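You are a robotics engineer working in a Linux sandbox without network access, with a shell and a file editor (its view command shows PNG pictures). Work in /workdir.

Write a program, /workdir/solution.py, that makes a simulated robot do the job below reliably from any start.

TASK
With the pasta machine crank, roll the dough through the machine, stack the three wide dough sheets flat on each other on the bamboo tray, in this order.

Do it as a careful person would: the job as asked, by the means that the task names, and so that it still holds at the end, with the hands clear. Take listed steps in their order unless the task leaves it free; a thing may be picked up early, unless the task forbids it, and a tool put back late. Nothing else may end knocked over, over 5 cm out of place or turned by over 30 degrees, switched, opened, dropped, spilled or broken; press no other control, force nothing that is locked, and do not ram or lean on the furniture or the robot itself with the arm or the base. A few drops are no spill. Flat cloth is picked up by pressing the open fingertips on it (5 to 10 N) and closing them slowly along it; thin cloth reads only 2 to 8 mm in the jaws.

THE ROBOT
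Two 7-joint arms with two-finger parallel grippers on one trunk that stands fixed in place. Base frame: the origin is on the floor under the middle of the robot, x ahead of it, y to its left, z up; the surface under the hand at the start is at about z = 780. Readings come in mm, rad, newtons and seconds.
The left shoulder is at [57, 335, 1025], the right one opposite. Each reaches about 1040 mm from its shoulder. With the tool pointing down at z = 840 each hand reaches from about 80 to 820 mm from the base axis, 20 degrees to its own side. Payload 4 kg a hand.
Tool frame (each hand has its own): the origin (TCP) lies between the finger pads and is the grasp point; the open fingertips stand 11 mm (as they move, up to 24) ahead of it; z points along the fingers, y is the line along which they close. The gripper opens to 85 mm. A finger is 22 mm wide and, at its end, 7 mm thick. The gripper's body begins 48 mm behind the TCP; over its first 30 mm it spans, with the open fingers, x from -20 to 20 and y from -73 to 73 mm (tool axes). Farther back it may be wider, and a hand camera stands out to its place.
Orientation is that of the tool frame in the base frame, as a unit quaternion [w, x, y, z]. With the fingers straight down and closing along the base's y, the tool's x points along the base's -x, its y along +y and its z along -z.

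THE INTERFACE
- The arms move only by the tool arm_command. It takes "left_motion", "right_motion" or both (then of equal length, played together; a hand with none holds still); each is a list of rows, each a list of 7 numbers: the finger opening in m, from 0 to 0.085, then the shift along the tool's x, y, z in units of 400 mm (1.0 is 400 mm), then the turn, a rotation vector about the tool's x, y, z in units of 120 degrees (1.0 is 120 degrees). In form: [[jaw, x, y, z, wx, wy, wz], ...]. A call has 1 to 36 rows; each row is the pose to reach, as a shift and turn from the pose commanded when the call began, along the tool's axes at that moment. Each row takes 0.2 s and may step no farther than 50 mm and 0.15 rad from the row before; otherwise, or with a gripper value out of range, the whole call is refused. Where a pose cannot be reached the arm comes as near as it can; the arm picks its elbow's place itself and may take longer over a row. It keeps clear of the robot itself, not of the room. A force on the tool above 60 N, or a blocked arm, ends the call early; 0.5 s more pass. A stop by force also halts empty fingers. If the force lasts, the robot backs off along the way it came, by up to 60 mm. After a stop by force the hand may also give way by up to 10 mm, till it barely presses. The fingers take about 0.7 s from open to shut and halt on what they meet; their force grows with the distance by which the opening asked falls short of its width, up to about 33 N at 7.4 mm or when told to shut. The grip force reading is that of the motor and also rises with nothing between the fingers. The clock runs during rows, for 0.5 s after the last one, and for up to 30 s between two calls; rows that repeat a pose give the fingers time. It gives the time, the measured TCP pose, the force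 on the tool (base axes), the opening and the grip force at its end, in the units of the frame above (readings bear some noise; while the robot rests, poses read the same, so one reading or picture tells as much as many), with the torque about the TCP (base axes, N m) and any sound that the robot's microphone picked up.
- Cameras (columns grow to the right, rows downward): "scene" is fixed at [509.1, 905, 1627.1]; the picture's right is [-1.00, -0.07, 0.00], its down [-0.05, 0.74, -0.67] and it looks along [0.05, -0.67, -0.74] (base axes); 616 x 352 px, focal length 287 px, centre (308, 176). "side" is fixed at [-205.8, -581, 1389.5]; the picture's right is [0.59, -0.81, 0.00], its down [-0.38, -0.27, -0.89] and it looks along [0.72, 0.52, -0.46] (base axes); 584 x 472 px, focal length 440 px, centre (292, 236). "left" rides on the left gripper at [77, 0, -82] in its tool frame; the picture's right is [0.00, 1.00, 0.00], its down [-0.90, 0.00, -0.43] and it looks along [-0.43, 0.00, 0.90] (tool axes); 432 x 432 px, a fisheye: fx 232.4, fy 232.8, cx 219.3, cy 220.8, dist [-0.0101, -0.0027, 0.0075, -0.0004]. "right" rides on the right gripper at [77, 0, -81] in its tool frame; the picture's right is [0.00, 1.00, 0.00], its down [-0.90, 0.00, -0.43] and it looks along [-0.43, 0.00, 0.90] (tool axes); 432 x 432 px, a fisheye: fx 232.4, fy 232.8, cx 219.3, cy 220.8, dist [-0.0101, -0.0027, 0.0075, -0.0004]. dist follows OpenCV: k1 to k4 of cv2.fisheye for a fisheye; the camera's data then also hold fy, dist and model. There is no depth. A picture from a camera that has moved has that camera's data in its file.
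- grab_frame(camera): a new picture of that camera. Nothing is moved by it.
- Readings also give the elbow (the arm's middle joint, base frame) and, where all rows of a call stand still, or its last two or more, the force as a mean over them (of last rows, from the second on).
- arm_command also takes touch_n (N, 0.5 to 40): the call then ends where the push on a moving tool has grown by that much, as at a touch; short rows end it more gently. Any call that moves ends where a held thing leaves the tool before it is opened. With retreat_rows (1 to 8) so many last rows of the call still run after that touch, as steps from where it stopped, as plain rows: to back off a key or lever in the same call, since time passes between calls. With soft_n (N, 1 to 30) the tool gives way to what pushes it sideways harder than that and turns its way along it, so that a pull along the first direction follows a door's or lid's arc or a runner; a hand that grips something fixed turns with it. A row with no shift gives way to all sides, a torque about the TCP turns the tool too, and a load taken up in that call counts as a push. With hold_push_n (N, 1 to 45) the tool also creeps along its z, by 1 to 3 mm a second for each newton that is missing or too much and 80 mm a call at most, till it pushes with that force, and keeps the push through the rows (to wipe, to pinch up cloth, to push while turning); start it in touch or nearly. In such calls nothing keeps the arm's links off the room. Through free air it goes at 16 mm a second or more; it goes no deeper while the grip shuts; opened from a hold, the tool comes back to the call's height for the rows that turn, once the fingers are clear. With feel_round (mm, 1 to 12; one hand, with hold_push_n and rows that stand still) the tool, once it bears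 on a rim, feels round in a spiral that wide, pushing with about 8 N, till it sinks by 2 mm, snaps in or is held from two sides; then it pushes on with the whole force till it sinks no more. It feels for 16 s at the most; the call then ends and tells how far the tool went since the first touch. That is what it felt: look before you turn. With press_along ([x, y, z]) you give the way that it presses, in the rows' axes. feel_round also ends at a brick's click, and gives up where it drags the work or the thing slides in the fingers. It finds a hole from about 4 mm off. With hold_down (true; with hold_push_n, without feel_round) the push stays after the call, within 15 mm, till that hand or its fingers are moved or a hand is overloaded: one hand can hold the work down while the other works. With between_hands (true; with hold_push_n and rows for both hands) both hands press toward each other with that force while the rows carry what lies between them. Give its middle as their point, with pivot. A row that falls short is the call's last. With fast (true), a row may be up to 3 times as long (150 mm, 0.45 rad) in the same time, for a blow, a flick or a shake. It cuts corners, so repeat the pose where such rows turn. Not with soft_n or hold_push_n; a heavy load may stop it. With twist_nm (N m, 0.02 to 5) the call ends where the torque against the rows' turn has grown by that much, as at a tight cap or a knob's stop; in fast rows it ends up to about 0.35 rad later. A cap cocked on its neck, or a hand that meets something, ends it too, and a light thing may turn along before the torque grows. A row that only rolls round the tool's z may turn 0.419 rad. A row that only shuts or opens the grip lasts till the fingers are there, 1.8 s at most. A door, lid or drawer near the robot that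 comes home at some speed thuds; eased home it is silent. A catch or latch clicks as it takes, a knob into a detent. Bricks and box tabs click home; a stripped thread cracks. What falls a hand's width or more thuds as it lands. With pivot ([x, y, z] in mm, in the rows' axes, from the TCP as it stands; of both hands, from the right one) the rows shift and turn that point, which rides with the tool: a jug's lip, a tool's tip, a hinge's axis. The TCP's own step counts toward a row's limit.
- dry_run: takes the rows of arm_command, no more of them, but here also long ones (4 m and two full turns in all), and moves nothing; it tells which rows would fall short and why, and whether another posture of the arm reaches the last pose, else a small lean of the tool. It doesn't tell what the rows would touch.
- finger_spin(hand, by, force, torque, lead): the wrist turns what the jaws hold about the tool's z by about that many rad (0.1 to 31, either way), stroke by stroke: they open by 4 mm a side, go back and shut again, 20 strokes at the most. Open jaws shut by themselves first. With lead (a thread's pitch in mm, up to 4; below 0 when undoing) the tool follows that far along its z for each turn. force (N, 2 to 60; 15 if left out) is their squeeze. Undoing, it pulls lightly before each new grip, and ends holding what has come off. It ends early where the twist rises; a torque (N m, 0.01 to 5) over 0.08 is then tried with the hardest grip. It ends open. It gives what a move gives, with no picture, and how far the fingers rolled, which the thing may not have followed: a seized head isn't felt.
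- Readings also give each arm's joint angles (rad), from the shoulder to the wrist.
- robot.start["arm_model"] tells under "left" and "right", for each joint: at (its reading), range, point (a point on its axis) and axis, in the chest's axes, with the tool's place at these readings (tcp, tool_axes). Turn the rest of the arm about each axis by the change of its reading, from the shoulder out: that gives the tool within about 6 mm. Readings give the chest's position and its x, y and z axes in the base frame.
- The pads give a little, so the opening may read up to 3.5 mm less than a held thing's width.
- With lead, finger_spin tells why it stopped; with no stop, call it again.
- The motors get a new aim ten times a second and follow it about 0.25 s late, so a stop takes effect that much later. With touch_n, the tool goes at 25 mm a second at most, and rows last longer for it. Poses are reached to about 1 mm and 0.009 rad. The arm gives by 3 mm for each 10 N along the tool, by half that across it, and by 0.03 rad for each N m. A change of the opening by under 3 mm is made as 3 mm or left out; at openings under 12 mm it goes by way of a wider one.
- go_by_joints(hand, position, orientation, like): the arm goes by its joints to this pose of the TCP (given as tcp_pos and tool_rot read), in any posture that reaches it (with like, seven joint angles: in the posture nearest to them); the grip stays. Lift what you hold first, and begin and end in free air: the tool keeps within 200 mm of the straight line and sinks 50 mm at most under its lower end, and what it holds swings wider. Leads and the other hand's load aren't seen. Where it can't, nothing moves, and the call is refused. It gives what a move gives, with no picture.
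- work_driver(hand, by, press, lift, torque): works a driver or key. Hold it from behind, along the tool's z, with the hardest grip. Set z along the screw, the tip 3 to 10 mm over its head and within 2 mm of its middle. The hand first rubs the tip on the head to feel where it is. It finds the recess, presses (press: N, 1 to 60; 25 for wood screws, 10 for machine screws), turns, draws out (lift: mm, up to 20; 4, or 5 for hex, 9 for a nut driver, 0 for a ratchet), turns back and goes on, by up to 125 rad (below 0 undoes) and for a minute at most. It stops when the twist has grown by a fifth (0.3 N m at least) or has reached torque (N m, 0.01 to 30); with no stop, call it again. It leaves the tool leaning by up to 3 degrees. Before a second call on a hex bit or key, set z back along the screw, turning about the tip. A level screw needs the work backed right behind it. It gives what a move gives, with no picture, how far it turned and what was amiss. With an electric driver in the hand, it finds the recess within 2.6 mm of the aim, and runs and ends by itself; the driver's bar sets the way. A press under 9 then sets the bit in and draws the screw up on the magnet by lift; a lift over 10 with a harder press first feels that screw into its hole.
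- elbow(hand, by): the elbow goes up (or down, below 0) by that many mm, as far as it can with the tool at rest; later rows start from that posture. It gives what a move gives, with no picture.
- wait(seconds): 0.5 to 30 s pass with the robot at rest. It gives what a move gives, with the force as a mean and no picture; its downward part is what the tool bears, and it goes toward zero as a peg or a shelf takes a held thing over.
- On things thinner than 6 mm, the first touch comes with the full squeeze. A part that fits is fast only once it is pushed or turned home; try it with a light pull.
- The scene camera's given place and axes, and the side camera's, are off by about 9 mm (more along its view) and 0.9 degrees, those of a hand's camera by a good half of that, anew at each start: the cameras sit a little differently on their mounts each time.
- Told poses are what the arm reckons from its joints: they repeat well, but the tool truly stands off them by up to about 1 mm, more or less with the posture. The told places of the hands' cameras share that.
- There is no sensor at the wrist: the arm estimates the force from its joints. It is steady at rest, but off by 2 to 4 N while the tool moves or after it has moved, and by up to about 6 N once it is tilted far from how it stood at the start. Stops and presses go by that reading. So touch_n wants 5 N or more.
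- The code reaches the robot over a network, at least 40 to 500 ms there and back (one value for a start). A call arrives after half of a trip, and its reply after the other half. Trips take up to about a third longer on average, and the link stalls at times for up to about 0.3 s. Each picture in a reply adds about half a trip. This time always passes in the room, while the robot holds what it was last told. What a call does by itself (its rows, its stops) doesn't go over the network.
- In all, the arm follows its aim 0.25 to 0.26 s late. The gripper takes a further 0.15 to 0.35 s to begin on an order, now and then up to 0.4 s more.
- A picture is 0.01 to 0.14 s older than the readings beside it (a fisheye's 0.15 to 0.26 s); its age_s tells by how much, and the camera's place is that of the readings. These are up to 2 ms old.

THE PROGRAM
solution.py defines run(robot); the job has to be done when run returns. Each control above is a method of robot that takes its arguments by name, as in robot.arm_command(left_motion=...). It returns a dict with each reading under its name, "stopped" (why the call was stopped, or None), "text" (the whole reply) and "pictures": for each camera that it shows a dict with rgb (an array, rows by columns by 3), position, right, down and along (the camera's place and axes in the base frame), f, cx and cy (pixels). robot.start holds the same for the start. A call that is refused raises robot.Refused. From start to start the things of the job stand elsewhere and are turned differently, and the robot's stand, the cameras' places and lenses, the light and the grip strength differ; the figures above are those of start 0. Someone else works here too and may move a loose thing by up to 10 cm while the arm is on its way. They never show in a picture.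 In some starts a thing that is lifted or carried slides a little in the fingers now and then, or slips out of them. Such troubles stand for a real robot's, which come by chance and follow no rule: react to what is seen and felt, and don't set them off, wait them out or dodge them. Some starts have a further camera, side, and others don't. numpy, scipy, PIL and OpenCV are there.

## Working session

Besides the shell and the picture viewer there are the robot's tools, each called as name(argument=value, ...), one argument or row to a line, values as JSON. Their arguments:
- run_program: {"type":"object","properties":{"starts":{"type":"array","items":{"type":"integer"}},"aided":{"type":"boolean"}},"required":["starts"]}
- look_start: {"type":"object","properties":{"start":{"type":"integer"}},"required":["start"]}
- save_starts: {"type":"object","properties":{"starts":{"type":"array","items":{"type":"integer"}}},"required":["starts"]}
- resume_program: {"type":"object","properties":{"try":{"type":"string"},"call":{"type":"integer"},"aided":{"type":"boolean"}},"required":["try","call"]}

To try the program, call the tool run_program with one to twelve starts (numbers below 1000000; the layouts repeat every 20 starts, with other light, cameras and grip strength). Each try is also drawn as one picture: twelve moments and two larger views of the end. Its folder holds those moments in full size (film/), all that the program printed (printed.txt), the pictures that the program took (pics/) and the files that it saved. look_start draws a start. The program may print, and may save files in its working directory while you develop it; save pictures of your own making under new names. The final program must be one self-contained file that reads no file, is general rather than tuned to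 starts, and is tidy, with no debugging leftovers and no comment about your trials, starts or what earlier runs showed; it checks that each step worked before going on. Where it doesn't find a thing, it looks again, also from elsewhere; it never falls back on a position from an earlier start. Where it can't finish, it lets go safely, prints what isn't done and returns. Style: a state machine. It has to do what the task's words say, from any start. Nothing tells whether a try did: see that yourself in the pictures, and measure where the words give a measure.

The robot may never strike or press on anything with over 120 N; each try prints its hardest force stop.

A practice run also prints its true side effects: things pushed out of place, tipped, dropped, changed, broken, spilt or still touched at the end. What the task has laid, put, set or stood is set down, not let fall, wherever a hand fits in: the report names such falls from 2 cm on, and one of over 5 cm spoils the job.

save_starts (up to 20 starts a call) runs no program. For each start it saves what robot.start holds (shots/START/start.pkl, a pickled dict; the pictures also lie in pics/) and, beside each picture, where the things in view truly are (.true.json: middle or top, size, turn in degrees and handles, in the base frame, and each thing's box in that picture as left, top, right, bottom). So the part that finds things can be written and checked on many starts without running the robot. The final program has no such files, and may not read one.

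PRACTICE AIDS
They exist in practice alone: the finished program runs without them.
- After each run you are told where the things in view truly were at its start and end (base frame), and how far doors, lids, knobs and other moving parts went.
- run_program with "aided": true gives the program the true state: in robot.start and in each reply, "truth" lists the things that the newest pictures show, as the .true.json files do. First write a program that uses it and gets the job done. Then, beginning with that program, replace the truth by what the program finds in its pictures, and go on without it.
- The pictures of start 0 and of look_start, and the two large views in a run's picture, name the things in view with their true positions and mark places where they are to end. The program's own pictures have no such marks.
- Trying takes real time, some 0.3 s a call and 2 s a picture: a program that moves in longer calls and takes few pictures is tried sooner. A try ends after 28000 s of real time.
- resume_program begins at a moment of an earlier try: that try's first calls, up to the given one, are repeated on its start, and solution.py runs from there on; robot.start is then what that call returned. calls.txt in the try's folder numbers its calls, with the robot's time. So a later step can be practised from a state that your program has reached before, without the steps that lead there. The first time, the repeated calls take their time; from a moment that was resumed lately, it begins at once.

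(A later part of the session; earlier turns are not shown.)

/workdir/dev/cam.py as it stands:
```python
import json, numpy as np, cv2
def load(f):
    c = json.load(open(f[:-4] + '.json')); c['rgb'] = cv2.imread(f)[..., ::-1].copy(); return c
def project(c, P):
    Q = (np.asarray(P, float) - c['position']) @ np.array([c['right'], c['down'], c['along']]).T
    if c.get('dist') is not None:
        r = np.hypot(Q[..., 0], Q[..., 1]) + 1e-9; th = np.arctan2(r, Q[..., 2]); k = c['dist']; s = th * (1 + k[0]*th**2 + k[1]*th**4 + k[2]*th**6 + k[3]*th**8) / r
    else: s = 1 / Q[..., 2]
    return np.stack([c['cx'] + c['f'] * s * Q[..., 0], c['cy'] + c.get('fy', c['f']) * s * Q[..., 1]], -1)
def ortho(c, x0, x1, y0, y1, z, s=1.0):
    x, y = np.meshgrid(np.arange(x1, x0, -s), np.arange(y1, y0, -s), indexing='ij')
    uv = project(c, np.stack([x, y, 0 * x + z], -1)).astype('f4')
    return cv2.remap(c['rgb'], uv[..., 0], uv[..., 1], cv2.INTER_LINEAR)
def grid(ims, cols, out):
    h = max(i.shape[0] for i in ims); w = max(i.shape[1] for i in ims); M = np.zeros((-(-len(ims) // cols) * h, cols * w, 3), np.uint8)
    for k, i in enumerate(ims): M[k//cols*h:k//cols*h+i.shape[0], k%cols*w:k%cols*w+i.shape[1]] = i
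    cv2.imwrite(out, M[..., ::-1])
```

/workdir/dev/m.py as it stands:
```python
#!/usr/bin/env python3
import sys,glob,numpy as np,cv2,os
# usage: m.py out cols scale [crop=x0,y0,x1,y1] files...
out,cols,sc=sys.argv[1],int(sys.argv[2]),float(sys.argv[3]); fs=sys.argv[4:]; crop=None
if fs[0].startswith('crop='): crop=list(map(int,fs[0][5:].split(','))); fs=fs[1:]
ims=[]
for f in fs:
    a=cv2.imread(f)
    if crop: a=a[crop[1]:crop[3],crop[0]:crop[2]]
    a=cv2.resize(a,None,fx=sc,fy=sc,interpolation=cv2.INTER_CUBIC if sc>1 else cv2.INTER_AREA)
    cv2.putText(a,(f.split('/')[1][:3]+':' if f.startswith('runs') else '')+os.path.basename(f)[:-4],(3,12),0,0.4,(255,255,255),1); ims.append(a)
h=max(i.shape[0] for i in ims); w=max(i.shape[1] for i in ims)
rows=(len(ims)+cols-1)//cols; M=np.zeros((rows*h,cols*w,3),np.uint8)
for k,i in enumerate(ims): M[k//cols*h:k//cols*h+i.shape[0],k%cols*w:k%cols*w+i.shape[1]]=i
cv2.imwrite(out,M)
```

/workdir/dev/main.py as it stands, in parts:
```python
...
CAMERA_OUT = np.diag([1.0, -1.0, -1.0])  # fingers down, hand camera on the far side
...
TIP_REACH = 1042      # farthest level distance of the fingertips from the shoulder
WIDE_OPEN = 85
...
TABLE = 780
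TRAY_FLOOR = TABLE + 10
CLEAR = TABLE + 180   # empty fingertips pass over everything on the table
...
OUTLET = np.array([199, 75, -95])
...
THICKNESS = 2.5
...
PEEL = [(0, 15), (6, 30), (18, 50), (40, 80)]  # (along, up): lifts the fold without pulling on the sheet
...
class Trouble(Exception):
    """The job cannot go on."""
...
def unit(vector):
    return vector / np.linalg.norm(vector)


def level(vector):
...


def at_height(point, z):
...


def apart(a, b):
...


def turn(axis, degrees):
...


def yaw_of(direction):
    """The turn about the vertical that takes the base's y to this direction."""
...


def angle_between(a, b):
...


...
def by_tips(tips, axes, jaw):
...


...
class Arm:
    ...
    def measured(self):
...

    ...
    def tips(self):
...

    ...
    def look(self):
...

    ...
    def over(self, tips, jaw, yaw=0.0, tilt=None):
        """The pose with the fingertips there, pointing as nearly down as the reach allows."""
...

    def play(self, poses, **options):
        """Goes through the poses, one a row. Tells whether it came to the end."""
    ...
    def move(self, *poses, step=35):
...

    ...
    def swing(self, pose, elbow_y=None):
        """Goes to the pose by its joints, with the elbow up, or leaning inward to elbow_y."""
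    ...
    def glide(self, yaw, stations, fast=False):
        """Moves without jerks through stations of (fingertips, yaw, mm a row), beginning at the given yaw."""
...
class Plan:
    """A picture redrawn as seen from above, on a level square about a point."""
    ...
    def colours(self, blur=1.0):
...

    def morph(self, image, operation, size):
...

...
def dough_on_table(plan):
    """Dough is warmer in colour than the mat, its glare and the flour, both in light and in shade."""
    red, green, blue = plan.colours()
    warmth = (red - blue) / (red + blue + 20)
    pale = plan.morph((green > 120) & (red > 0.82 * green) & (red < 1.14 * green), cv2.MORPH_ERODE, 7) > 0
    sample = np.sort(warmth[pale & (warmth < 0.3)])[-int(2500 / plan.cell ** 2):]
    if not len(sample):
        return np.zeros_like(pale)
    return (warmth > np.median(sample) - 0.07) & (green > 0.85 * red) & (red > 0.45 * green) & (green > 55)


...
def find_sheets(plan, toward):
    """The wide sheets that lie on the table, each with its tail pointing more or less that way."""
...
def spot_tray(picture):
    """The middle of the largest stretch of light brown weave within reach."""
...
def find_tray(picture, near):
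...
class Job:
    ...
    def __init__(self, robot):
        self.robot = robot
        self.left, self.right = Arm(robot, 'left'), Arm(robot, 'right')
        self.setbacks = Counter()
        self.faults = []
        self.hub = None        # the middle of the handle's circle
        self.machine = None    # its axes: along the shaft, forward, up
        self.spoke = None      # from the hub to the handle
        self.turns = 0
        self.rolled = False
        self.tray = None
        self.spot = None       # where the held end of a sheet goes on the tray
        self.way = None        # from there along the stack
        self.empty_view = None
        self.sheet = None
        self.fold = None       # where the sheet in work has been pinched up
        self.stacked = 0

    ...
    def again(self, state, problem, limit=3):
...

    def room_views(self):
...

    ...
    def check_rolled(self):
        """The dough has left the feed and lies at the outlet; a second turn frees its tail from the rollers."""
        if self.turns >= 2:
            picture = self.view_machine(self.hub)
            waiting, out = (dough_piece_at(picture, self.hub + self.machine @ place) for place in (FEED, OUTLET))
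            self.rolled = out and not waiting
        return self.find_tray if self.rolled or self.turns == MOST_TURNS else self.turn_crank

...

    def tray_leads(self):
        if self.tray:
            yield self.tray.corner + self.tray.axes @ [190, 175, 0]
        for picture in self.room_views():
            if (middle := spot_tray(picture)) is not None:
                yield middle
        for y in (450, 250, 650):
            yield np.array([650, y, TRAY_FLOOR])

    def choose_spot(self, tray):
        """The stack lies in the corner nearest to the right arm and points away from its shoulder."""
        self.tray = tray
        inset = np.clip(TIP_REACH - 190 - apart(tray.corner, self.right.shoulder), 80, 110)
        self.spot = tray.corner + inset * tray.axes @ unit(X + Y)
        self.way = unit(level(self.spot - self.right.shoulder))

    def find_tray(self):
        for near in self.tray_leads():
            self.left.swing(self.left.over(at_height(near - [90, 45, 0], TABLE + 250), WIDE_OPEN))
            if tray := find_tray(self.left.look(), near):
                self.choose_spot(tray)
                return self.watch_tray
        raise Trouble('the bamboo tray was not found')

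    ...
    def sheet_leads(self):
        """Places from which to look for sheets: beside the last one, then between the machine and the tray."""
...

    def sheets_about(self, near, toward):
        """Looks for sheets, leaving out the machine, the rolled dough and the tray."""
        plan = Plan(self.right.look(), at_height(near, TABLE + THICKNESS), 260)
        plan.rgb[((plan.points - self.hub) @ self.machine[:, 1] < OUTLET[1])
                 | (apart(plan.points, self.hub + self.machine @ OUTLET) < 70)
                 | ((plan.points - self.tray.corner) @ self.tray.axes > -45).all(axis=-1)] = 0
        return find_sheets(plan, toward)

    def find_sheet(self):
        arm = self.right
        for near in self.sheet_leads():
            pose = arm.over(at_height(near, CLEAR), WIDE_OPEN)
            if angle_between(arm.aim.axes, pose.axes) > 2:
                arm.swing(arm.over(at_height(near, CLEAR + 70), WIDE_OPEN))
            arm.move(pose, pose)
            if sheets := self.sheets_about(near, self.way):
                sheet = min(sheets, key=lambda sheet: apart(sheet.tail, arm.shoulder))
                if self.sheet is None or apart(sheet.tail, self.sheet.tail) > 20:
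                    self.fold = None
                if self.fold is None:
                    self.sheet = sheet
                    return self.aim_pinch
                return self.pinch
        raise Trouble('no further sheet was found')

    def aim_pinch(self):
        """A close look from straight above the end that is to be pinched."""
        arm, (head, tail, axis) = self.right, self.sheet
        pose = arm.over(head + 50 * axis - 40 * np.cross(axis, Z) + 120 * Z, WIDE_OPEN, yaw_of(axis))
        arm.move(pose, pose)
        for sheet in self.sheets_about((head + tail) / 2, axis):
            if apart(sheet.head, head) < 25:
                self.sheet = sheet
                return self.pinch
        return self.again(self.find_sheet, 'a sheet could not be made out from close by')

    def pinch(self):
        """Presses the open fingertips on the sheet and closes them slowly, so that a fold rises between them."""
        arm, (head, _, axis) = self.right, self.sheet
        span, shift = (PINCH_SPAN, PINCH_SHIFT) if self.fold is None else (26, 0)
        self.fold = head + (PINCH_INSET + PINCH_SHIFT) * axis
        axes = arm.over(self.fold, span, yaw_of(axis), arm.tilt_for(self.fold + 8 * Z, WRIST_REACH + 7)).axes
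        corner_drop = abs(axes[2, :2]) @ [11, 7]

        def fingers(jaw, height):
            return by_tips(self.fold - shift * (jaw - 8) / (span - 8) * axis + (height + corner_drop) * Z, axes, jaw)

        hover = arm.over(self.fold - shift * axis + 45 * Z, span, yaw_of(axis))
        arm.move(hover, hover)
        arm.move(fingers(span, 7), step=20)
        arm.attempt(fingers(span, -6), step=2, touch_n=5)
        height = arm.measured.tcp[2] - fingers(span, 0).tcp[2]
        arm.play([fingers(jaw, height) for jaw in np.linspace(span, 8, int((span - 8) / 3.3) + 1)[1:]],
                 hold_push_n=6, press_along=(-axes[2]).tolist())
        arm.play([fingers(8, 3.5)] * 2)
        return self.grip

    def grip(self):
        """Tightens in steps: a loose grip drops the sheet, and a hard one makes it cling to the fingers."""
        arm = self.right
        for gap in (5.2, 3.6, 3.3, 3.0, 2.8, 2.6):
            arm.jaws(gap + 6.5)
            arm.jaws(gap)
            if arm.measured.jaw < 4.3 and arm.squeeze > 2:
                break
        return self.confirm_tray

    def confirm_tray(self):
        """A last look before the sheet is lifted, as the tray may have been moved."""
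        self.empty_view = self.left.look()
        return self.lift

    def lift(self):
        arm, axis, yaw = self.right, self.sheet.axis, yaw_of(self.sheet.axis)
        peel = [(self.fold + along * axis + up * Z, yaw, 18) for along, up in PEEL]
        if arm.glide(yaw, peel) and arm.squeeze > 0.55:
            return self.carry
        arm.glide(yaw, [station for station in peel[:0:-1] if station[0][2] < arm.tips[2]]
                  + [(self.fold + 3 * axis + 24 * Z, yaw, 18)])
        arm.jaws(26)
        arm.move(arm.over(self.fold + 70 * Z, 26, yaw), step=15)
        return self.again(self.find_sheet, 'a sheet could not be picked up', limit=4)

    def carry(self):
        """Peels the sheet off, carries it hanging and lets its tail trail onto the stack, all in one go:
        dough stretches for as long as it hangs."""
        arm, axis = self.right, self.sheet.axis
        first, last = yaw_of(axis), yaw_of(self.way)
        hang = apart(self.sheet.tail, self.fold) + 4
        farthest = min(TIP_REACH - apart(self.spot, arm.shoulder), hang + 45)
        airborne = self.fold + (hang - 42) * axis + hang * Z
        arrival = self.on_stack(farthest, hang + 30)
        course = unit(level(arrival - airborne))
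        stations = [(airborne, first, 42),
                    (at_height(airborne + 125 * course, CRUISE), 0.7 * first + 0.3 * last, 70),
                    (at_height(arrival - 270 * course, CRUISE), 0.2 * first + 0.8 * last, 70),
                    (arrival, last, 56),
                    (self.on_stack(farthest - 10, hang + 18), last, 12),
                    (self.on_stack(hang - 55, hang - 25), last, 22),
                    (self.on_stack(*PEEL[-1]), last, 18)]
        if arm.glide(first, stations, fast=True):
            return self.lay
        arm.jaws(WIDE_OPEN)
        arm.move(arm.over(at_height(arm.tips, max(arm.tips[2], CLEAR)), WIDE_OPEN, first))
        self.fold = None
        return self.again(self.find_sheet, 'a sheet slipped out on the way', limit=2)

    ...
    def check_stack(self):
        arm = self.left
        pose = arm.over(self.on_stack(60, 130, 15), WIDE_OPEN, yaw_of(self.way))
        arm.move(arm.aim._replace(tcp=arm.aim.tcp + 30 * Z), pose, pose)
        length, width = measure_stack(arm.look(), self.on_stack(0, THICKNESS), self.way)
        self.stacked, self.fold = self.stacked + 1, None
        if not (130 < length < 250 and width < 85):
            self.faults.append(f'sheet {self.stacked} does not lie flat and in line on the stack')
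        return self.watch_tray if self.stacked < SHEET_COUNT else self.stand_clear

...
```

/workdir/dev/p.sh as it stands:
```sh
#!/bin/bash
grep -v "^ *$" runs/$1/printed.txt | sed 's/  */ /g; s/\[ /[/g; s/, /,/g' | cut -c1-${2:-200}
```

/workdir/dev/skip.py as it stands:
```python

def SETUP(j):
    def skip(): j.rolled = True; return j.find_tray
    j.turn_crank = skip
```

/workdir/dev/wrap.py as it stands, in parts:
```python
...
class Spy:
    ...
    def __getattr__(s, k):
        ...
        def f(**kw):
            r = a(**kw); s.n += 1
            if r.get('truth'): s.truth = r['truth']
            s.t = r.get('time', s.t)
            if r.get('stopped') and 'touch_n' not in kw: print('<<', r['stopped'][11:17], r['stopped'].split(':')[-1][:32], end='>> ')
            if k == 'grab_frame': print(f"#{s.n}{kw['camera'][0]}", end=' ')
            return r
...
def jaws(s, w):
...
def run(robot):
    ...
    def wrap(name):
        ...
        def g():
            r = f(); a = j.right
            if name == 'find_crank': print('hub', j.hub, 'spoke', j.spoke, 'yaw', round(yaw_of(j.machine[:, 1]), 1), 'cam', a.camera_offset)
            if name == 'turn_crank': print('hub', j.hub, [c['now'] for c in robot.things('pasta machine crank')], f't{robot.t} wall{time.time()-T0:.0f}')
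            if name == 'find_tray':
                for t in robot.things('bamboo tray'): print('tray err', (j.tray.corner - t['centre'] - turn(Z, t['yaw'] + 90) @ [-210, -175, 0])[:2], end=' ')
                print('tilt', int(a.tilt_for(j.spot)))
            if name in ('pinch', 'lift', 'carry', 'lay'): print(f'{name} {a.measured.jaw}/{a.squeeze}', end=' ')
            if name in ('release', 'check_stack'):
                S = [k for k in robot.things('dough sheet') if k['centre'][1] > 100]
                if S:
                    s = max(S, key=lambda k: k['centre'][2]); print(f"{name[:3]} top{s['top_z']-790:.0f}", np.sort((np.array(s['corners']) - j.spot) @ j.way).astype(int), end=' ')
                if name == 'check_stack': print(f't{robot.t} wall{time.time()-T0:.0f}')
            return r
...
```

View /tmp/a.png

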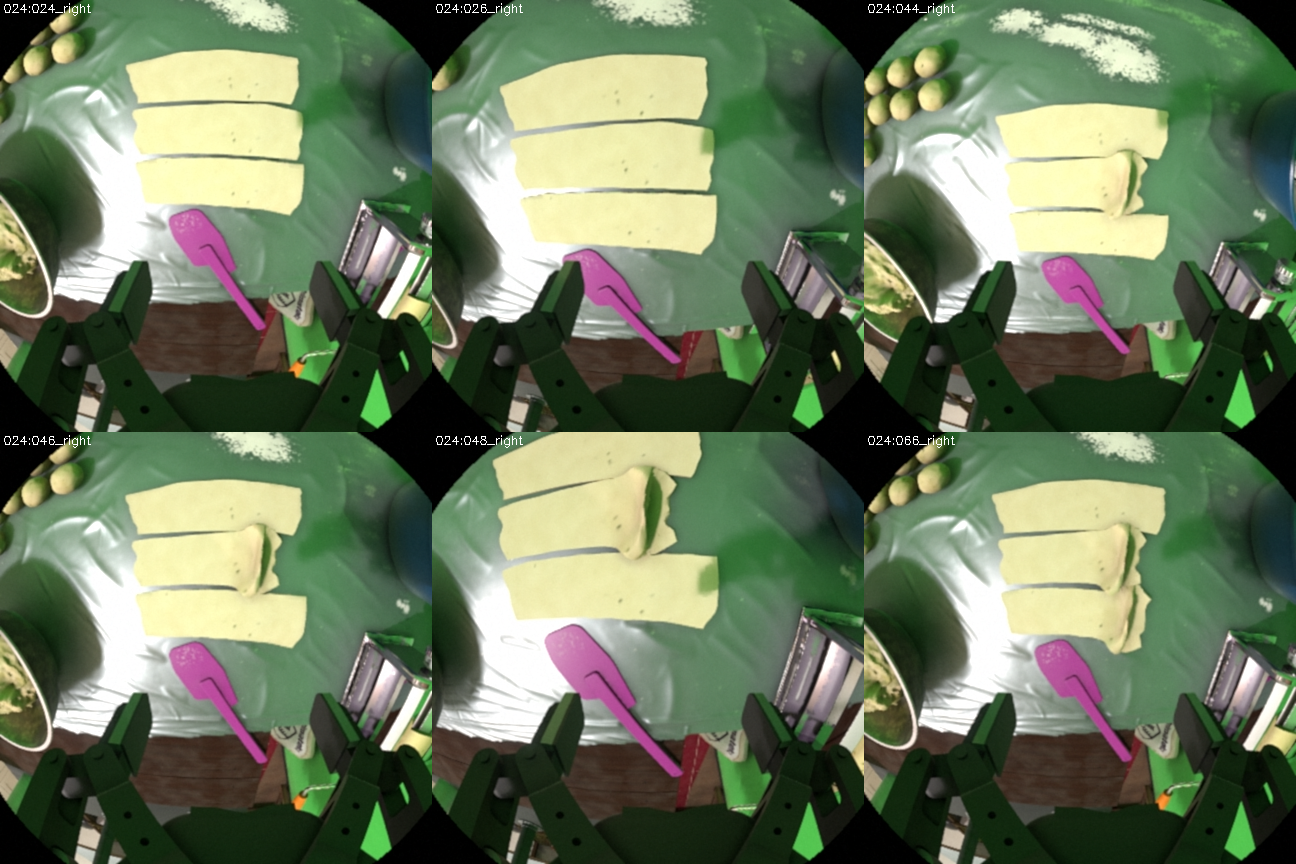

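```bash
cd /workdir && cat > /tmp/t2.py <<'E'
import sys,glob,json,os,pickle,time; sys.path.insert(0,'dev')
from cam import load, grid
from main import *
np.set_printoptions(precision=0,suppress=True)
ims=[]
for k in (24,26,44,46,48,66):
    c=load(f'runs/024_start58/pics/{k:03d}_right.png')
    plan=Plan(c,np.array([700,-386,782.5]),200)
    sh=find_sheets(plan,Y)
    print(k,[(s.head,s.tail) for s in sh])
    m=dough_on_table(plan)
    im=plan.rgb.astype(np.uint8).copy(); ims.append(im[::-1,::-1]); ims.append((m[...,None]*np.ones(3)*255).astype(np.uint8)[::-1,::-1])
grid(ims,4,'/tmp/a.png')
E
python3 /tmp/t2.py
```

```text
24 [(array([ 670., -494.,  780.]), array([ 684., -287.,  780.])), (array([ 740., -486.,  780.]), array([ 745., -286.,  780.])), (array([ 808., -478.,  780.]), array([ 807., -282.,  780.]))]
26 [(array([ 670., -493.,  780.]), array([ 684., -287.,  780.])), (array([ 740., -484.,  780.]), array([ 745., -286.,  780.])), (array([ 807., -478.,  780.]), array([ 806., -281.,  780.]))]
44 [(array([ 672., -492.,  780.]), array([ 684., -288.,  780.])), (array([ 746., -434.,  780.]), array([ 742., -288.,  780.])), (array([ 808., -477.,  780.]), array([ 806., -283.,  780.]))]
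46 [(array([ 672., -492.,  780.]), array([ 684., -287.,  780.]))]
48 [(array([ 672., -493.,  780.]), array([ 684., -286.,  780.]))]
66 [(array([ 671., -446.,  780.]), array([ 685., -287.,  780.]))]
```

View /tmp/a.png

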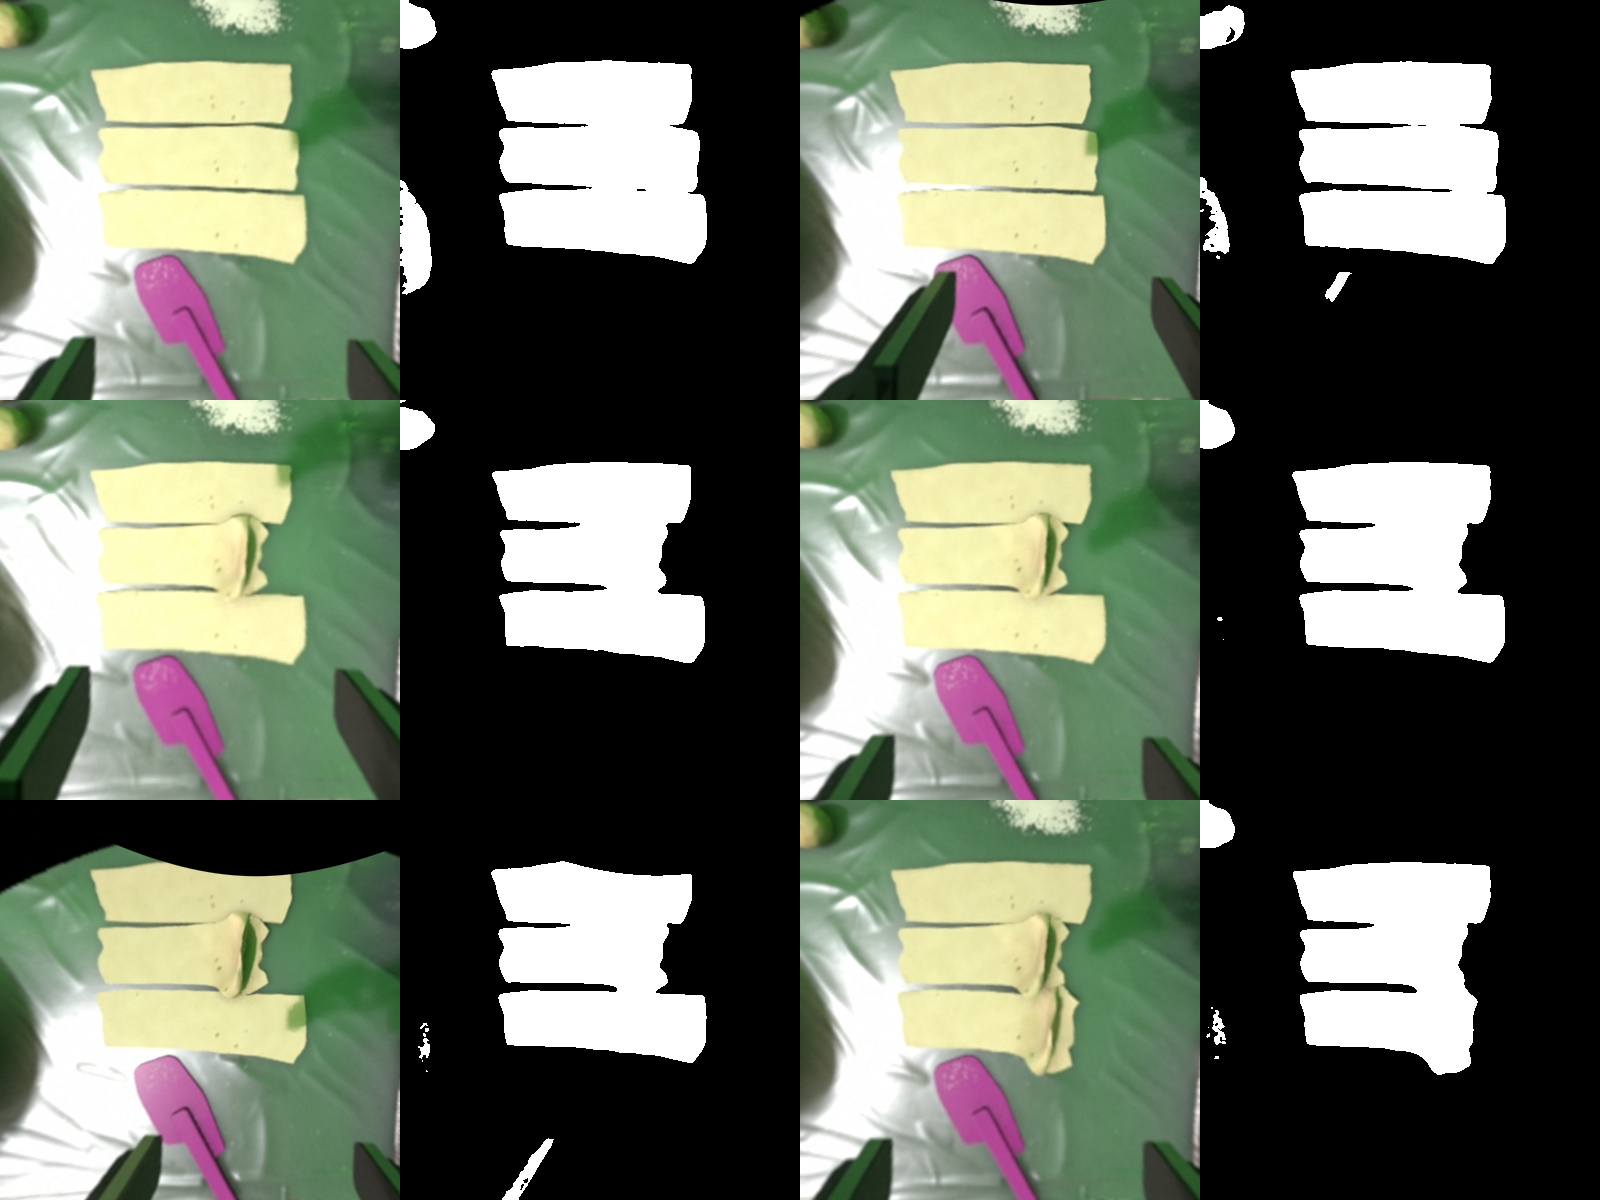

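```bash
cd /workdir && cat > /tmp/t2.py <<'E'
import sys,glob,json,os,pickle,time; sys.path.insert(0,'dev')
from cam import load, grid
from main import *
np.set_printoptions(precision=0,suppress=True)
ims=[]
hub=np.array([338.6,-606.1,880]); M=turn(Z,-2.1)
for k in (24,):
    c=load(f'runs/024_start58/pics/{k:03d}_right.png')
    c['position']=np.array(c['position'])+CAMERA_OUT@[-1.3,-6.5,0]
    plan=Plan(c,np.array([680,-386,782.5]),260)
    plan.rgb[((plan.points - hub) @ M[:, 1] < OUTLET[1]) | (apart(plan.points, hub + M @ OUTLET) < 70)]=0
    for way in (Y, unit(np.array([500,600.,0])),unit(np.array([600,500.,0]))):
        sh=find_sheets(plan,way)
        print(k,[(s.head,s.tail) for s in sh])
    m=dough_on_table(plan)
    im=plan.rgb.astype(np.uint8).copy(); ims.append(im[::-1,::-1]); ims.append((m[...,None]*np.ones(3)*255).astype(np.uint8)[::-1,::-1])
grid(ims,2,'/tmp/a.png')
E
python3 /tmp/t2.py; python3 - <<'E'
import json
t=json.load(open('/workdir/shots/18/pics/000_scene.true.json'))
print([ (k['name'],k['centre'],k.get('yaw')) for k in t['things'] if 'tray' in k['name']])
E
```

```text
24 [(array([ 740., -477.,  780.]), array([ 744., -283.,  780.])), (array([ 806., -469.,  780.]), array([ 805., -278.,  780.]))]
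24 [(array([ 740., -477.,  780.]), array([ 744., -283.,  780.])), (array([ 806., -469.,  780.]), array([ 805., -278.,  780.]))]
24 [(array([ 740., -477.,  780.]), array([ 744., -283.,  780.])), (array([ 806., -469.,  780.]), array([ 805., -278.,  780.]))]
[('bamboo tray', [680.0, 353.0, 796.0], -87.0)]
```

View /tmp/a.png

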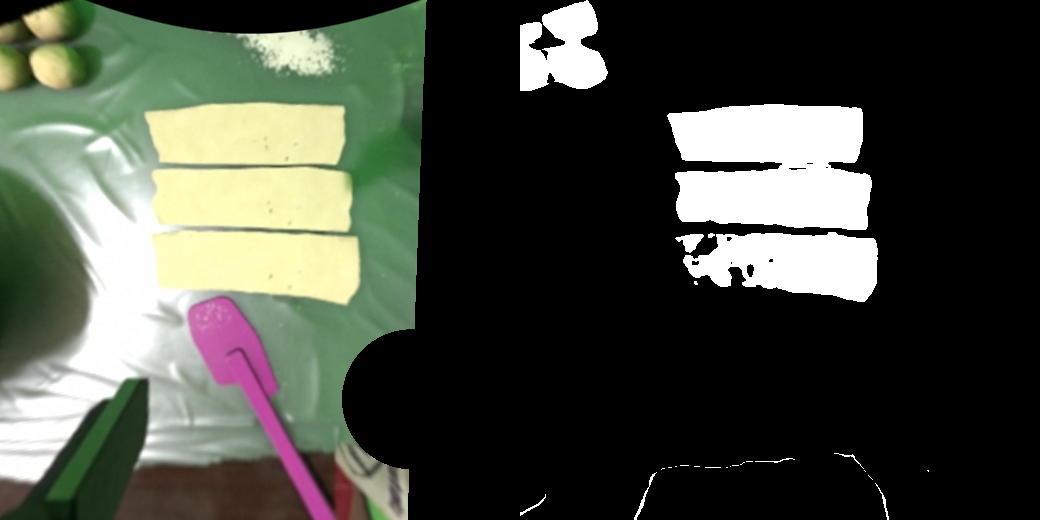

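```bash
cd /workdir && cat > /tmp/t3.py <<'E'
import sys,glob,json,os,re; sys.path.insert(0,'dev')
from cam import load, grid
from main import *
np.set_printoptions(precision=2,suppress=True)
DY=lambda n:{3:50,7:50,8:50,10:50,9:100,5:-100,18:-100}.get(n%20,0)
views=[]
for d in sorted(glob.glob('runs/0*')):
    n=int(d.split('start')[1]); c0=np.array([740,-285+DY(n),782.5])
    for f in sorted(glob.glob(d+'/pics/*_right.json')):
        c=json.load(open(f)); p=np.array(c['position'])
        if apart(p,c0)<130 and 950<p[2]<1120 and c['along'][2]<-0.7: views.append((f[:-5]+'.png',n))
json.dump(views,open('/tmp/views.json','w')); print(len(views))
seen=set()
for f,n in views:
    if n in seen: continue
    seen.add(n); c=load(f); c0=np.array([740,-285+DY(n),782.5]); plan=Plan(c,c0,170)
    r,g,b=plan.colours(); w=(r-b)/(r+b+20); q=plan.points-c0
    sheet=(abs(q[...,1])<75)&((abs(q[...,0]+62)<15)|(abs(q[...,0])<15)|(abs(q[...,0]-64)<15))
    ring=(abs(q[...,1])>125)&(abs(q[...,0])<90)
    print(n,f[5:8],np.percentile(w[sheet],[0.5,50,99]),np.percentile(w[ring],[1,50,90,99.5]),np.median(plan.rgb[sheet],axis=0).astype(int))
E
python3 /tmp/t3.py
```

```text
85
1 005 [-0.01  0.14  0.16] [-0.05 -0.02  0.    0.04] [172 170 126]
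18 007 [0.06 0.21 0.29] [0.01 0.06 0.11 0.3 ] [189 182 120]
2 007 [-0.    0.15  0.22] [-0.06 -0.01  0.    0.01] [173 183 134]
20 020 [0.12 0.14 0.15] [-0.07 -0.04 -0.02 -0.01] [193 197 144]
23 020 [0.17 0.18 0.23] [-0.08  0.02  0.04  0.05] [213 204 143]
27 020 [0.09 0.1  0.13] [-0.17 -0.07 -0.04  0.01] [163 172 130]
29 020 [0.13 0.14 0.18] [-0.15 -0.02 -0.01  0.  ] [201 202 148]
35 020 [0.13 0.14 0.15] [-0.06 -0.03 -0.02 -0.01] [199 201 148]
38 020 [0.1  0.11 0.12] [-0.1  -0.07 -0.06 -0.05] [184 189 146]
43 023 [0.1  0.11 0.12] [-0.09 -0.05  0.    0.01] [212 220 167]
46 024 [0.14 0.15 0.16] [-0.04 -0.01  0.    0.01] [223 221 162]
49 024 [0.11 0.12 0.13] [-0.06 -0.04 -0.01 -0.  ] [220 221 169]
58 024 [0.13 0.15 0.16] [-0.03 -0.01  0.    0.05] [252 250 183]
```

```bash
cd /workdir && for r in 023_start43 024_start43 024_start46 024_start49; do bash dev/p.sh $r 420 | sed 's/#[0-9]*[rls] //g' | grep -E "rel|tray"; echo; done; ls runs/023_start43 runs/023_start43/pics | grep -E "left.png|^[a-z]" | tr '\n' ' '
```

```text
piece0 piece1 tray err [-7.4 9.6] tilt 30

tray err [-7.2 9.4] tilt 30
pinch 6.1/1.1 [5.2]3.7/4.4 lift 3.1/3.2 carry 3.1/2.8 lay 2.7/2.8 lifted0 rel top18 [-31 -25 135 146] stack[174 62] che top11 [-33 -32 135 146] t113.6 wall325
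pinch 6.5/0.7 [5.2]4.1/0.1 [3.6]2.4/6.8 lift 2.4/6.7 << stopped in row 7 (right hand): the held thing left the tool; the comma>> carry 85/0.1 pinch 5.1/1.5 [5.2]4.8/2.0 [3.6]2.7/5.2 lift 2.4/4.5 carry 2.4/4.4 lay 2.0/4.2 lifted0 rel top28 [-29 -19 121 139] stack[179 61] che top17 [-30 -17 121 139] t210.8 wall681

tray err [-8.1 7.6] tilt 15
pinch 5.9/2.2 [5.2]3.2/4.9 << stopped in row 7 (right hand): the held thing left the tool; the comma>> lift 25.9/0.1 pinch 3.2/1.8 [5.2]5.9/1.6 [3.6]2.3/7.2 lift 2.3/6.9 carry 2.3/6.2 << stopped in row 8 (right hand): the held thing left the tool; the comma>> lay 4.3/0.1 lifted0 rel top23 [1 4 170 182] stack[190 61] che top11 [0 4 170 182] t118.1 wall390
pinch 6.5/1.5 [5.2]5.2/2.3 [3.6]2.9/7.6 lift 2.3/6.1 carry 2.3/5.7 lay 2.3/5.3 lifted126 rel top28 [-30 -6 150 154] stack[208 61] che top13 [-32 -15 142 150] t174.0 wall601
pinch 5.9/1.5 [5.2]3.2/4.6 << stopped in row 6 (right hand): the held thing left the tool; the comma>> lift 25.9/0.1 pinch 5.6/1.2 [5.2]4.3/0.7 [3.6]2.3/8.0 lift 3.2/1.3 carry 3.2/2.0 lay 3.2/1.8 lifted0 rel top31 [-43 -25 131 142] stack[225 69] che top27 [-42 -25 131 142] t249.1 wall1068

tray err [-12.4 -2. ] tilt 25
pinch 6.4/1.5 [5.2]3.3/6.3 << stopped in row 7 (right hand): the held thing left the tool; the comma>> lift 26.0/0.0 pinch 6.4/3.5 [5.2]3.5/8.1 lift 3.3/7.1 carry 3.3/6.9 lay 4.4/1.0 lifted487 rel top44 [-42 -7 26 74] lifted0 rel top26 [-12 5 15 80] stack[92 77] che top23 [-23 3 6 82] t132.0 wall620
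pinch 6.4/1.0 [5.2]2.9/5.8 lift 4.4/0.8 carry 4.4/0.7 lay 4.4/0.4 lifted0 rel top26 [-17 -17 145 146] stack[185 72] che top17 [-17 -15 145 146] t187.6 wall806
pinch 7.3/1.1 [5.2]3.5/5.1 lift 3.3/3.4 carry 4.8/1.8 lay 4.8/1.8 lifted306 rel top78 [-41 -20 122 136] lifted418 rel top35 [-37 -28 114 129] lifted55 rel top34 [-30 -28 117 130] stack[194 72] che top32 [-32 -29 117 130] t261.3 wall1305

runs/023_start43: calls.txt film film.png pics printed.txt solution.py runs/023_start43/pics: 000_left.png 100_left.png 
```

```bash
cd /workdir && ls runs/024_start46/pics/*left.png | xargs -n1 basename | tr '\n' ' '; L=($(ls runs/024_start46/pics/*left.png)); M=($(ls runs/024_start49/pics/*left.png)); python3 dev/m.py /tmp/a.png 3 1.6 crop=80,60,360,300 ${L[@]: -3} ${M[@]: -3}
```

```text
000_left.png 019_left.png 036_left.png 056_left.png 063_left.png 065_left.png 074_left.png 091_left.png 098_left.png 100_left.png 108_left.png 122_left.png 140_left.png 147_left.png 149_left.png 156_left.png 
```

View /tmp/a.png

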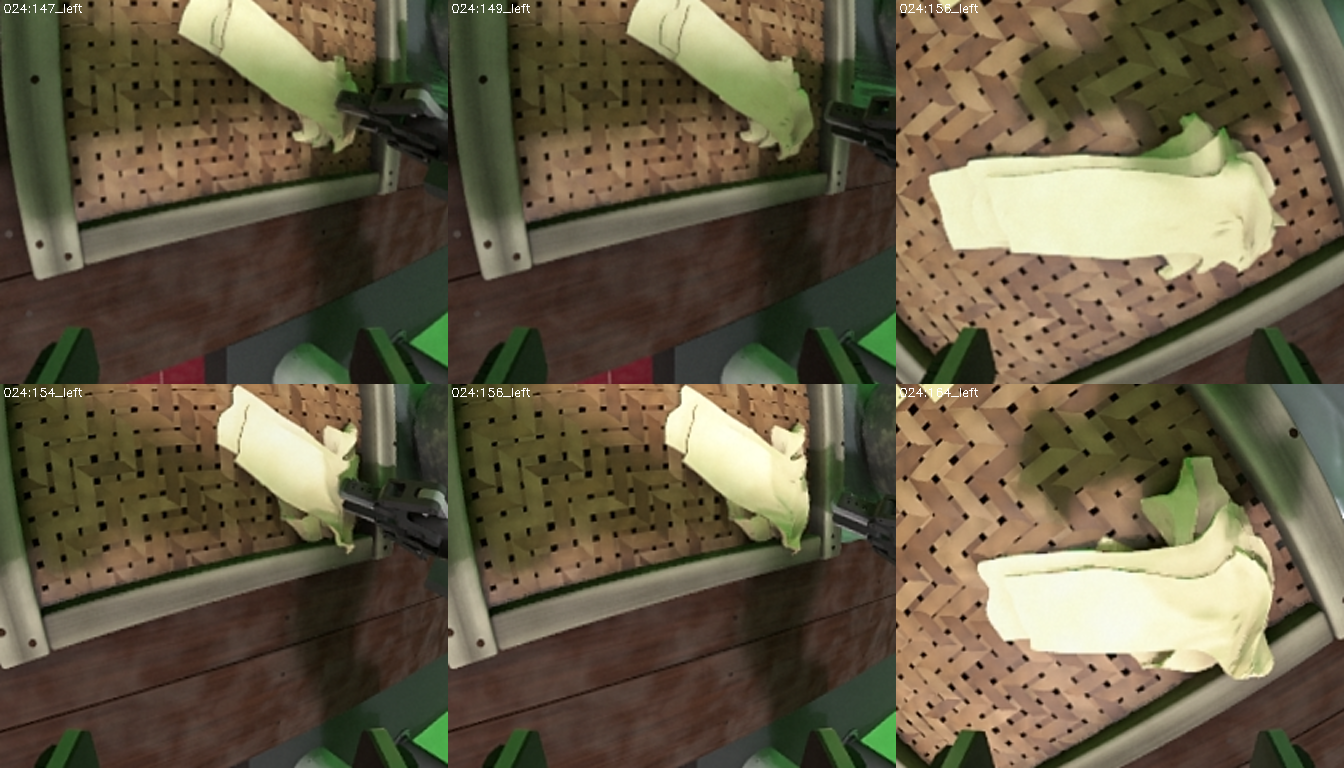

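```bash
cd /workdir && python3 - <<'E'
import json
t=json.load(open('shots/0/pics/000_scene.true.json'))
print({k:(v if k!='things' else '...') for k,v in t.items()})
for k in t['things']:
    if 'sheet' in k['name'] or 'tray' in k['name'] or 'spat' in k['name']: print(k)
print([k['name'] for k in t['things']])
E
ls runs/024_start46/pics | grep true | tail -3
```

```text
{'time_s': 0.0, 'things': '...'}
{'name': 'dough sheet', 'centre': [804.0, -276.0, 782.0], 'corners': [[832.0, -367.0, 782.0], [824.0, -171.0, 782.0], [779.0, -185.0, 781.0], [774.0, -359.0, 782.0]], 'top_z': 783.0, 'box': [252, 101, 269, 125]}
{'name': 'dough sheet', 'centre': [740.0, -286.0, 782.0], 'corners': [[766.0, -372.0, 781.0], [767.0, -182.0, 781.0], [723.0, -180.0, 781.0], [708.0, -372.0, 781.0]], 'top_z': 783.0, 'box': [265, 100, 282, 125]}
{'name': 'dough sheet', 'centre': [676.0, -285.0, 782.0], 'corners': [[703.0, -182.0, 781.0], [649.0, -191.0, 781.0], [636.0, -373.0, 782.0], [702.0, -380.0, 781.0]], 'top_z': 783.0, 'box': [278, 100, 296, 125]}
{'name': 'bamboo tray', 'centre': [718.0, 457.0, 796.0], 'size': [420.0, 490.0, 32.0], 'yaw': -88.0, 'tilt': 0, 'foot_top_z': [780.0, 812.0], 'box': [144, 189, 326, 315]}
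{'name': 'purple spatula', 'centre': [522.0, -296.0, 784.0], 'size': [266.0, 60.0, 8.0], 'yaw': -151.0, 'tilt': 0, 'foot_top_z': [780.0, 788.0], 'box': [292, 104, 341, 121]}
['pasta machine crank', 'flattened dough piece', 'dough sheet', 'dough sheet', 'dough sheet', 'bamboo tray', 'purple spatula', 'plain roller', 'floury dough bowl', 'dough lump']
```

```bash
cd /workdir && python3 - <<'E'
import re
s=open('dev/main.py').read()
def rep(a,b,n=1):
    global s
    assert s.count(a)>=1,a
    s=s.replace(a,b)
def method(name,new):
    global s
    m=re.search(r'    def %s\(self.*?(?=\n    def |\n    # |\n\ndef )'%name,s,re.S)
    assert m,name
    s=s[:m.start()]+new.strip('\n')+('\n' if new.strip() else '')+s[m.end()+(0 if new.strip() else 1):]
rep("""    pale = plan.morph((green > 120) & (red > 0.82 * green) & (red < 1.14 * green), cv2.MORPH_ERODE, 7) > 0
""","""    even = plan.morph(green, cv2.MORPH_GRADIENT, 5) < 12
    pale = plan.morph(even & (green > 120) & (red > 0.82 * green) & (red < 1.14 * green), cv2.MORPH_ERODE, 13) > 0
""")
method('tray_leads','''
    def tray_leads(self):
        if self.tray_lead is not None:
            yield self.tray_lead
        for picture in self.room_views():
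            if (middle := spot_tray(picture)) is not None:
                yield middle
        for y in (450, 250, 650):
            yield np.array([650, y, TRAY_FLOOR])
''')
method('choose_spot','''
    def sight_tray(self):
        for near in self.tray_leads():
            self.left.swing(self.left.over(at_height(near - [90, 45, 0], TABLE + 250), WIDE_OPEN))
            if tray := find_tray(self.left.look(), near):
                self.tray_lead = near
                return tray
        raise Trouble('the bamboo tray was not found')
''')
method('find_tray','''
    def choose_spot(self):
        """The stack is to lie in the corner nearest to the right arm, pointing away from its shoulder."""
        self.tray = corner, axes = self.sight_tray()
        inset = np.clip(TIP_REACH - 190 - apart(corner, self.right.shoulder), 85, 120)
        self.spot = corner + inset * axes @ unit(X + Y)
        self.way = unit(level(self.spot - self.right.shoulder))
        return self.find_sheet
''')
method('watch_tray','')
method('find_sheet','''
    def find_sheet(self):
        arm = self.right
        self.fold = None
        for near in self.sheet_leads():
            pose = arm.over(at_height(near, CLEAR), WIDE_OPEN)
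            if angle_between(arm.aim.axes, pose.axes) > 2:
                arm.swing(arm.over(at_height(near, CLEAR + 70), WIDE_OPEN))
            arm.move(pose, pose)
            if sheets := find_sheets(self.table_about(near), self.way):
                self.sheet = min(sheets, key=lambda sheet: apart(sheet.tail, arm.shoulder))
                return self.aim_pinch
        raise Trouble('no further sheet was found')
''')
method('sheets_about','''
    def table_about(self, near):
        """A view of the table that leaves out the machine, the rolled dough and the tray."""
        plan = Plan(self.right.look(), at_height(near, TABLE + THICKNESS), 260)
        plan.rgb[((plan.points - self.hub) @ self.machine[:, 1] < OUTLET[1])
                 | (apart(plan.points, self.hub + self.machine @ OUTLET) < 70)
                 | ((plan.points - self.tray.corner) @ self.tray.axes > -45).all(axis=-1)] = 0
        return plan

    def close_view(self):
        """The table as seen from straight above the end of the sheet that is pinched."""
        arm, (head, tail, axis) = self.right, self.sheet
        pose = arm.over(head + 50 * axis - 40 * np.cross(axis, Z) + 120 * Z, WIDE_OPEN, yaw_of(axis))
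        arm.move(pose, pose)
        return self.table_about((head + tail) / 2)
''')
method('aim_pinch','''
    def aim_pinch(self):
        for sheet in find_sheets(self.close_view(), self.sheet.axis):
            if apart(sheet.head, self.sheet.head) < 25:
                self.sheet = sheet
                return self.pinch
        return self.again(self.find_sheet, 'a sheet could not be made out from close by')
''')
rep("""        arm.play([fingers(8, 3.5)] * 2)
        return self.grip
""","""        arm.play([fingers(8, 3.5)] * 2)
        return self.watch_tray

    def watch_tray(self):
        \"\"\"If the tray has been moved, the stack's place moves with it. The left hand stands aside to watch it.\"\"\"
        tray = self.sight_tray()
        turned = tray.axes @ self.tray.axes.T
        spot = tray.corner + turned @ (self.spot - self.tray.corner)
        if apart(spot, self.spot) > 12:
            self.tray, self.spot, self.way = tray, spot, turned @ self.way
        self.left.move(by_tips(self.spot + [-70, 250, 190], turn(X, -32) @ CAMERA_OUT, WIDE_OPEN))
        self.empty_view = self.left.look()
        return self.grip
""")
method('grip','''
    def grip(self):
        """Tightens in steps: a loose grip drops the sheet, and a hard one makes it cling to the fingers.
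        From then on the opening asked is the one reached, so that the fingers stay as they are."""
        arm = self.right
        for gap in (6.0, 4.6, 3.6, 2.8, 2.6, 2.4):
            arm.jaws(gap + 6.5)
            arm.jaws(gap)
            width = arm.measured.jaw
            if arm.squeeze > 2 and width < 3.7 and (width > gap - 1.1 or gap < 3):
                arm.aim = arm.aim._replace(jaw=np.clip(width - 0.4, gap - 1.2, gap))
                return self.lift
        return self.regrip
''')
method('confirm_tray','')
method('lift','''
    def lift(self):
        arm, axis, yaw = self.right, self.sheet.axis, yaw_of(self.sheet.axis)
        peel = [(self.fold + along * axis + up * Z, yaw, 18) for along, up in PEEL]
        if arm.glide(yaw, peel) and self.holds_sheet():
            return self.carry
        arm.glide(yaw, [station for station in peel[:0:-1] if station[0][2] < arm.tips[2]]
                  + [(self.fold + 3 * axis + 24 * Z, yaw, 18)])
        return self.regrip

    def holds_sheet(self):
        return self.right.squeeze > 0.55

    def regrip(self):
        """Lets go of the fold, and takes it again if the sheet still lies as it did."""
        arm, (_, tail, axis) = self.right, self.sheet
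        arm.jaws(26)
        arm.move(arm.over(self.fold + 70 * Z, 26, yaw_of(axis)), step=15)
        plan = self.close_view()
        offsets = plan.points - (self.fold + tail) / 2
        body = (abs(offsets @ axis) < apart(self.fold, tail) / 2 - 12) & (abs(offsets @ np.cross(Z, axis)) < 18)
        in_place = dough_on_table(plan)[body].mean() > 0.85
        return self.again(self.pinch if in_place else self.find_sheet, 'a sheet could not be picked up', limit=4)
''')
rep("""        self.fold = None
        return self.again(self.find_sheet, 'a sheet slipped""","""        return self.again(self.find_sheet, 'a sheet slipped""")
rep("self.stacked, self.fold = self.stacked + 1, None","self.stacked += 1")
rep("return self.watch_tray if self.stacked","return self.find_sheet if self.stacked")
rep("return self.find_tray if self.rolled","return self.choose_spot if self.rolled")
rep("""        self.tray = None
""","""        self.tray = None
        self.tray_lead = None  # the place at which the left hand looked when it saw the tray
""")
open('dev/main.py','w').write(s)
w=open('dev/wrap.py').read()
w=w.replace("'find_tray'","'choose_spot'").replace(' find_tray ',' choose_spot ')
w=w.replace("            if name in ('release'","            if name == 'lift' and j.stacked == 0: a.look()\n            if name in ('release'")
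w=w.replace("if k == 'grab_frame': print(f\"#{s.n}{kw['camera'][0]}\", end=' ')","")
w=w.replace("print(f'{name} {a.measured.jaw}/{a.squeeze}', end=' ')","print(f'{name} {a.measured.jaw}/{a.squeeze}' + f' #{robot.n}' * (name == 'lay'), end=' ')")
open('dev/wrap.py','w').write(w)
open('dev/skip.py','w').write('''
def SETUP(j):
    def skip(): j.rolled = True; return j.choose_spot
    j.turn_crank = skip
''')
E
cat > /tmp/t4.py <<'E'
import sys,glob,json,os,re; sys.path.insert(0,'dev')
from cam import load, grid
from main import *
DY=lambda n:{3:50,7:50,8:50,10:50,9:100,5:-100,18:-100}.get(n%20,0)
last=None
for f,n in json.load(open('/tmp/views.json')):
    if n<20: continue
    c=load(f); hub=np.array([339,-507+DY(n),880.]); M=turn(Z,-3)
    plan=Plan(c,np.array([680,-287+DY(n),782.5]),260)
    plan.rgb[((plan.points - hub) @ M[:, 1] < OUTLET[1]) | (apart(plan.points, hub + M @ OUTLET) < 70)]=0
    if last!=f[:16]: print('\n'+f[5:16],end=' '); last=f[:16]
    print(f[-13:-10]+':'+','.join(f'{s.head[0]:.0f}/{apart(s.head,s.tail):.0f}' for s in find_sheets(plan,Y)),end=' ')
E
python3 /tmp/t4.py | cut -c1-330
```

```text
020_start20 006:669/211,739/203,798/200 011:668/211,738/203,806/200 026:649/124,737/203,805/200 047:737/204,805/200 068:731/146,805/198 083: 
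020_start23 011:671/211,743/204,810/201 026:647/150,741/204,812/202 047:740/201,809/199 058: 078:809/199 
020_start27 010:668/207,738/200,805/198 029:736/198,803/195 049:737/200,804/197 064:803/194 084:804/194 095: 
020_start29 011:667/204,736/197,802/194 030:735/196,803/195 051:736/195,802/194 062:803/193 
020_start35 006:668/208,738/200,798/198 010:667/209,738/203,806/200 022:735/199,804/197 043:737/200,805/198 054:721/123,803/194 075:807/197 089:789/145 
020_start38 006:662/207,731/199,797/195 010:663/205,732/197,798/195 026:732/196,798/194 047:733/198,800/196 062:799/193 083:799/194 097: 
023_start43 105:666/212,737/202,805/199 112:666/210,737/202,805/199 119:666/212,737/201,805/199 126:666/211,737/202,805/199 
024_start43 024:666/211,737/202,805/199 026:667/211,738/203,801/201 058:736/203,805/200 061:737/204,805/199 080:801/204 082:802/204 114: 117: 137: 157: 
024_start46 024:678/208,747/201,815/198 026:677/210,747/204,806/204 044:678/156,746/201,815/198 077:748/201,815/199 079:746/201,813/200 111:814/198 113:814/197 129:810/140 
024_start49 024:670/205,739/195,805/193 026:670/203,738/195,804/193 044:658/131,738/196,805/193 046:708/140,743/197,803/193 048:701/137,741/195,804/193 050:702/138,740/197,804/192 090:738/196,804/193 092:739/194,804/192 121:807/194 124:806/192 
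024_start58 024:670/207,740/200,808/196 026:670/206,740/198,807/197 044:671/206,746/148,808/196 046:672/205 048:671/208 066:670/161 096: 098: 119: 139: 
```

```bash
cd /workdir; cat dev/main.py dev/wrap.py dev/skip.py > solution.py; python3 -m pyflakes solution.py 2>/dev/null; python3 -c "import solution"; nproc
```

```text
2
```

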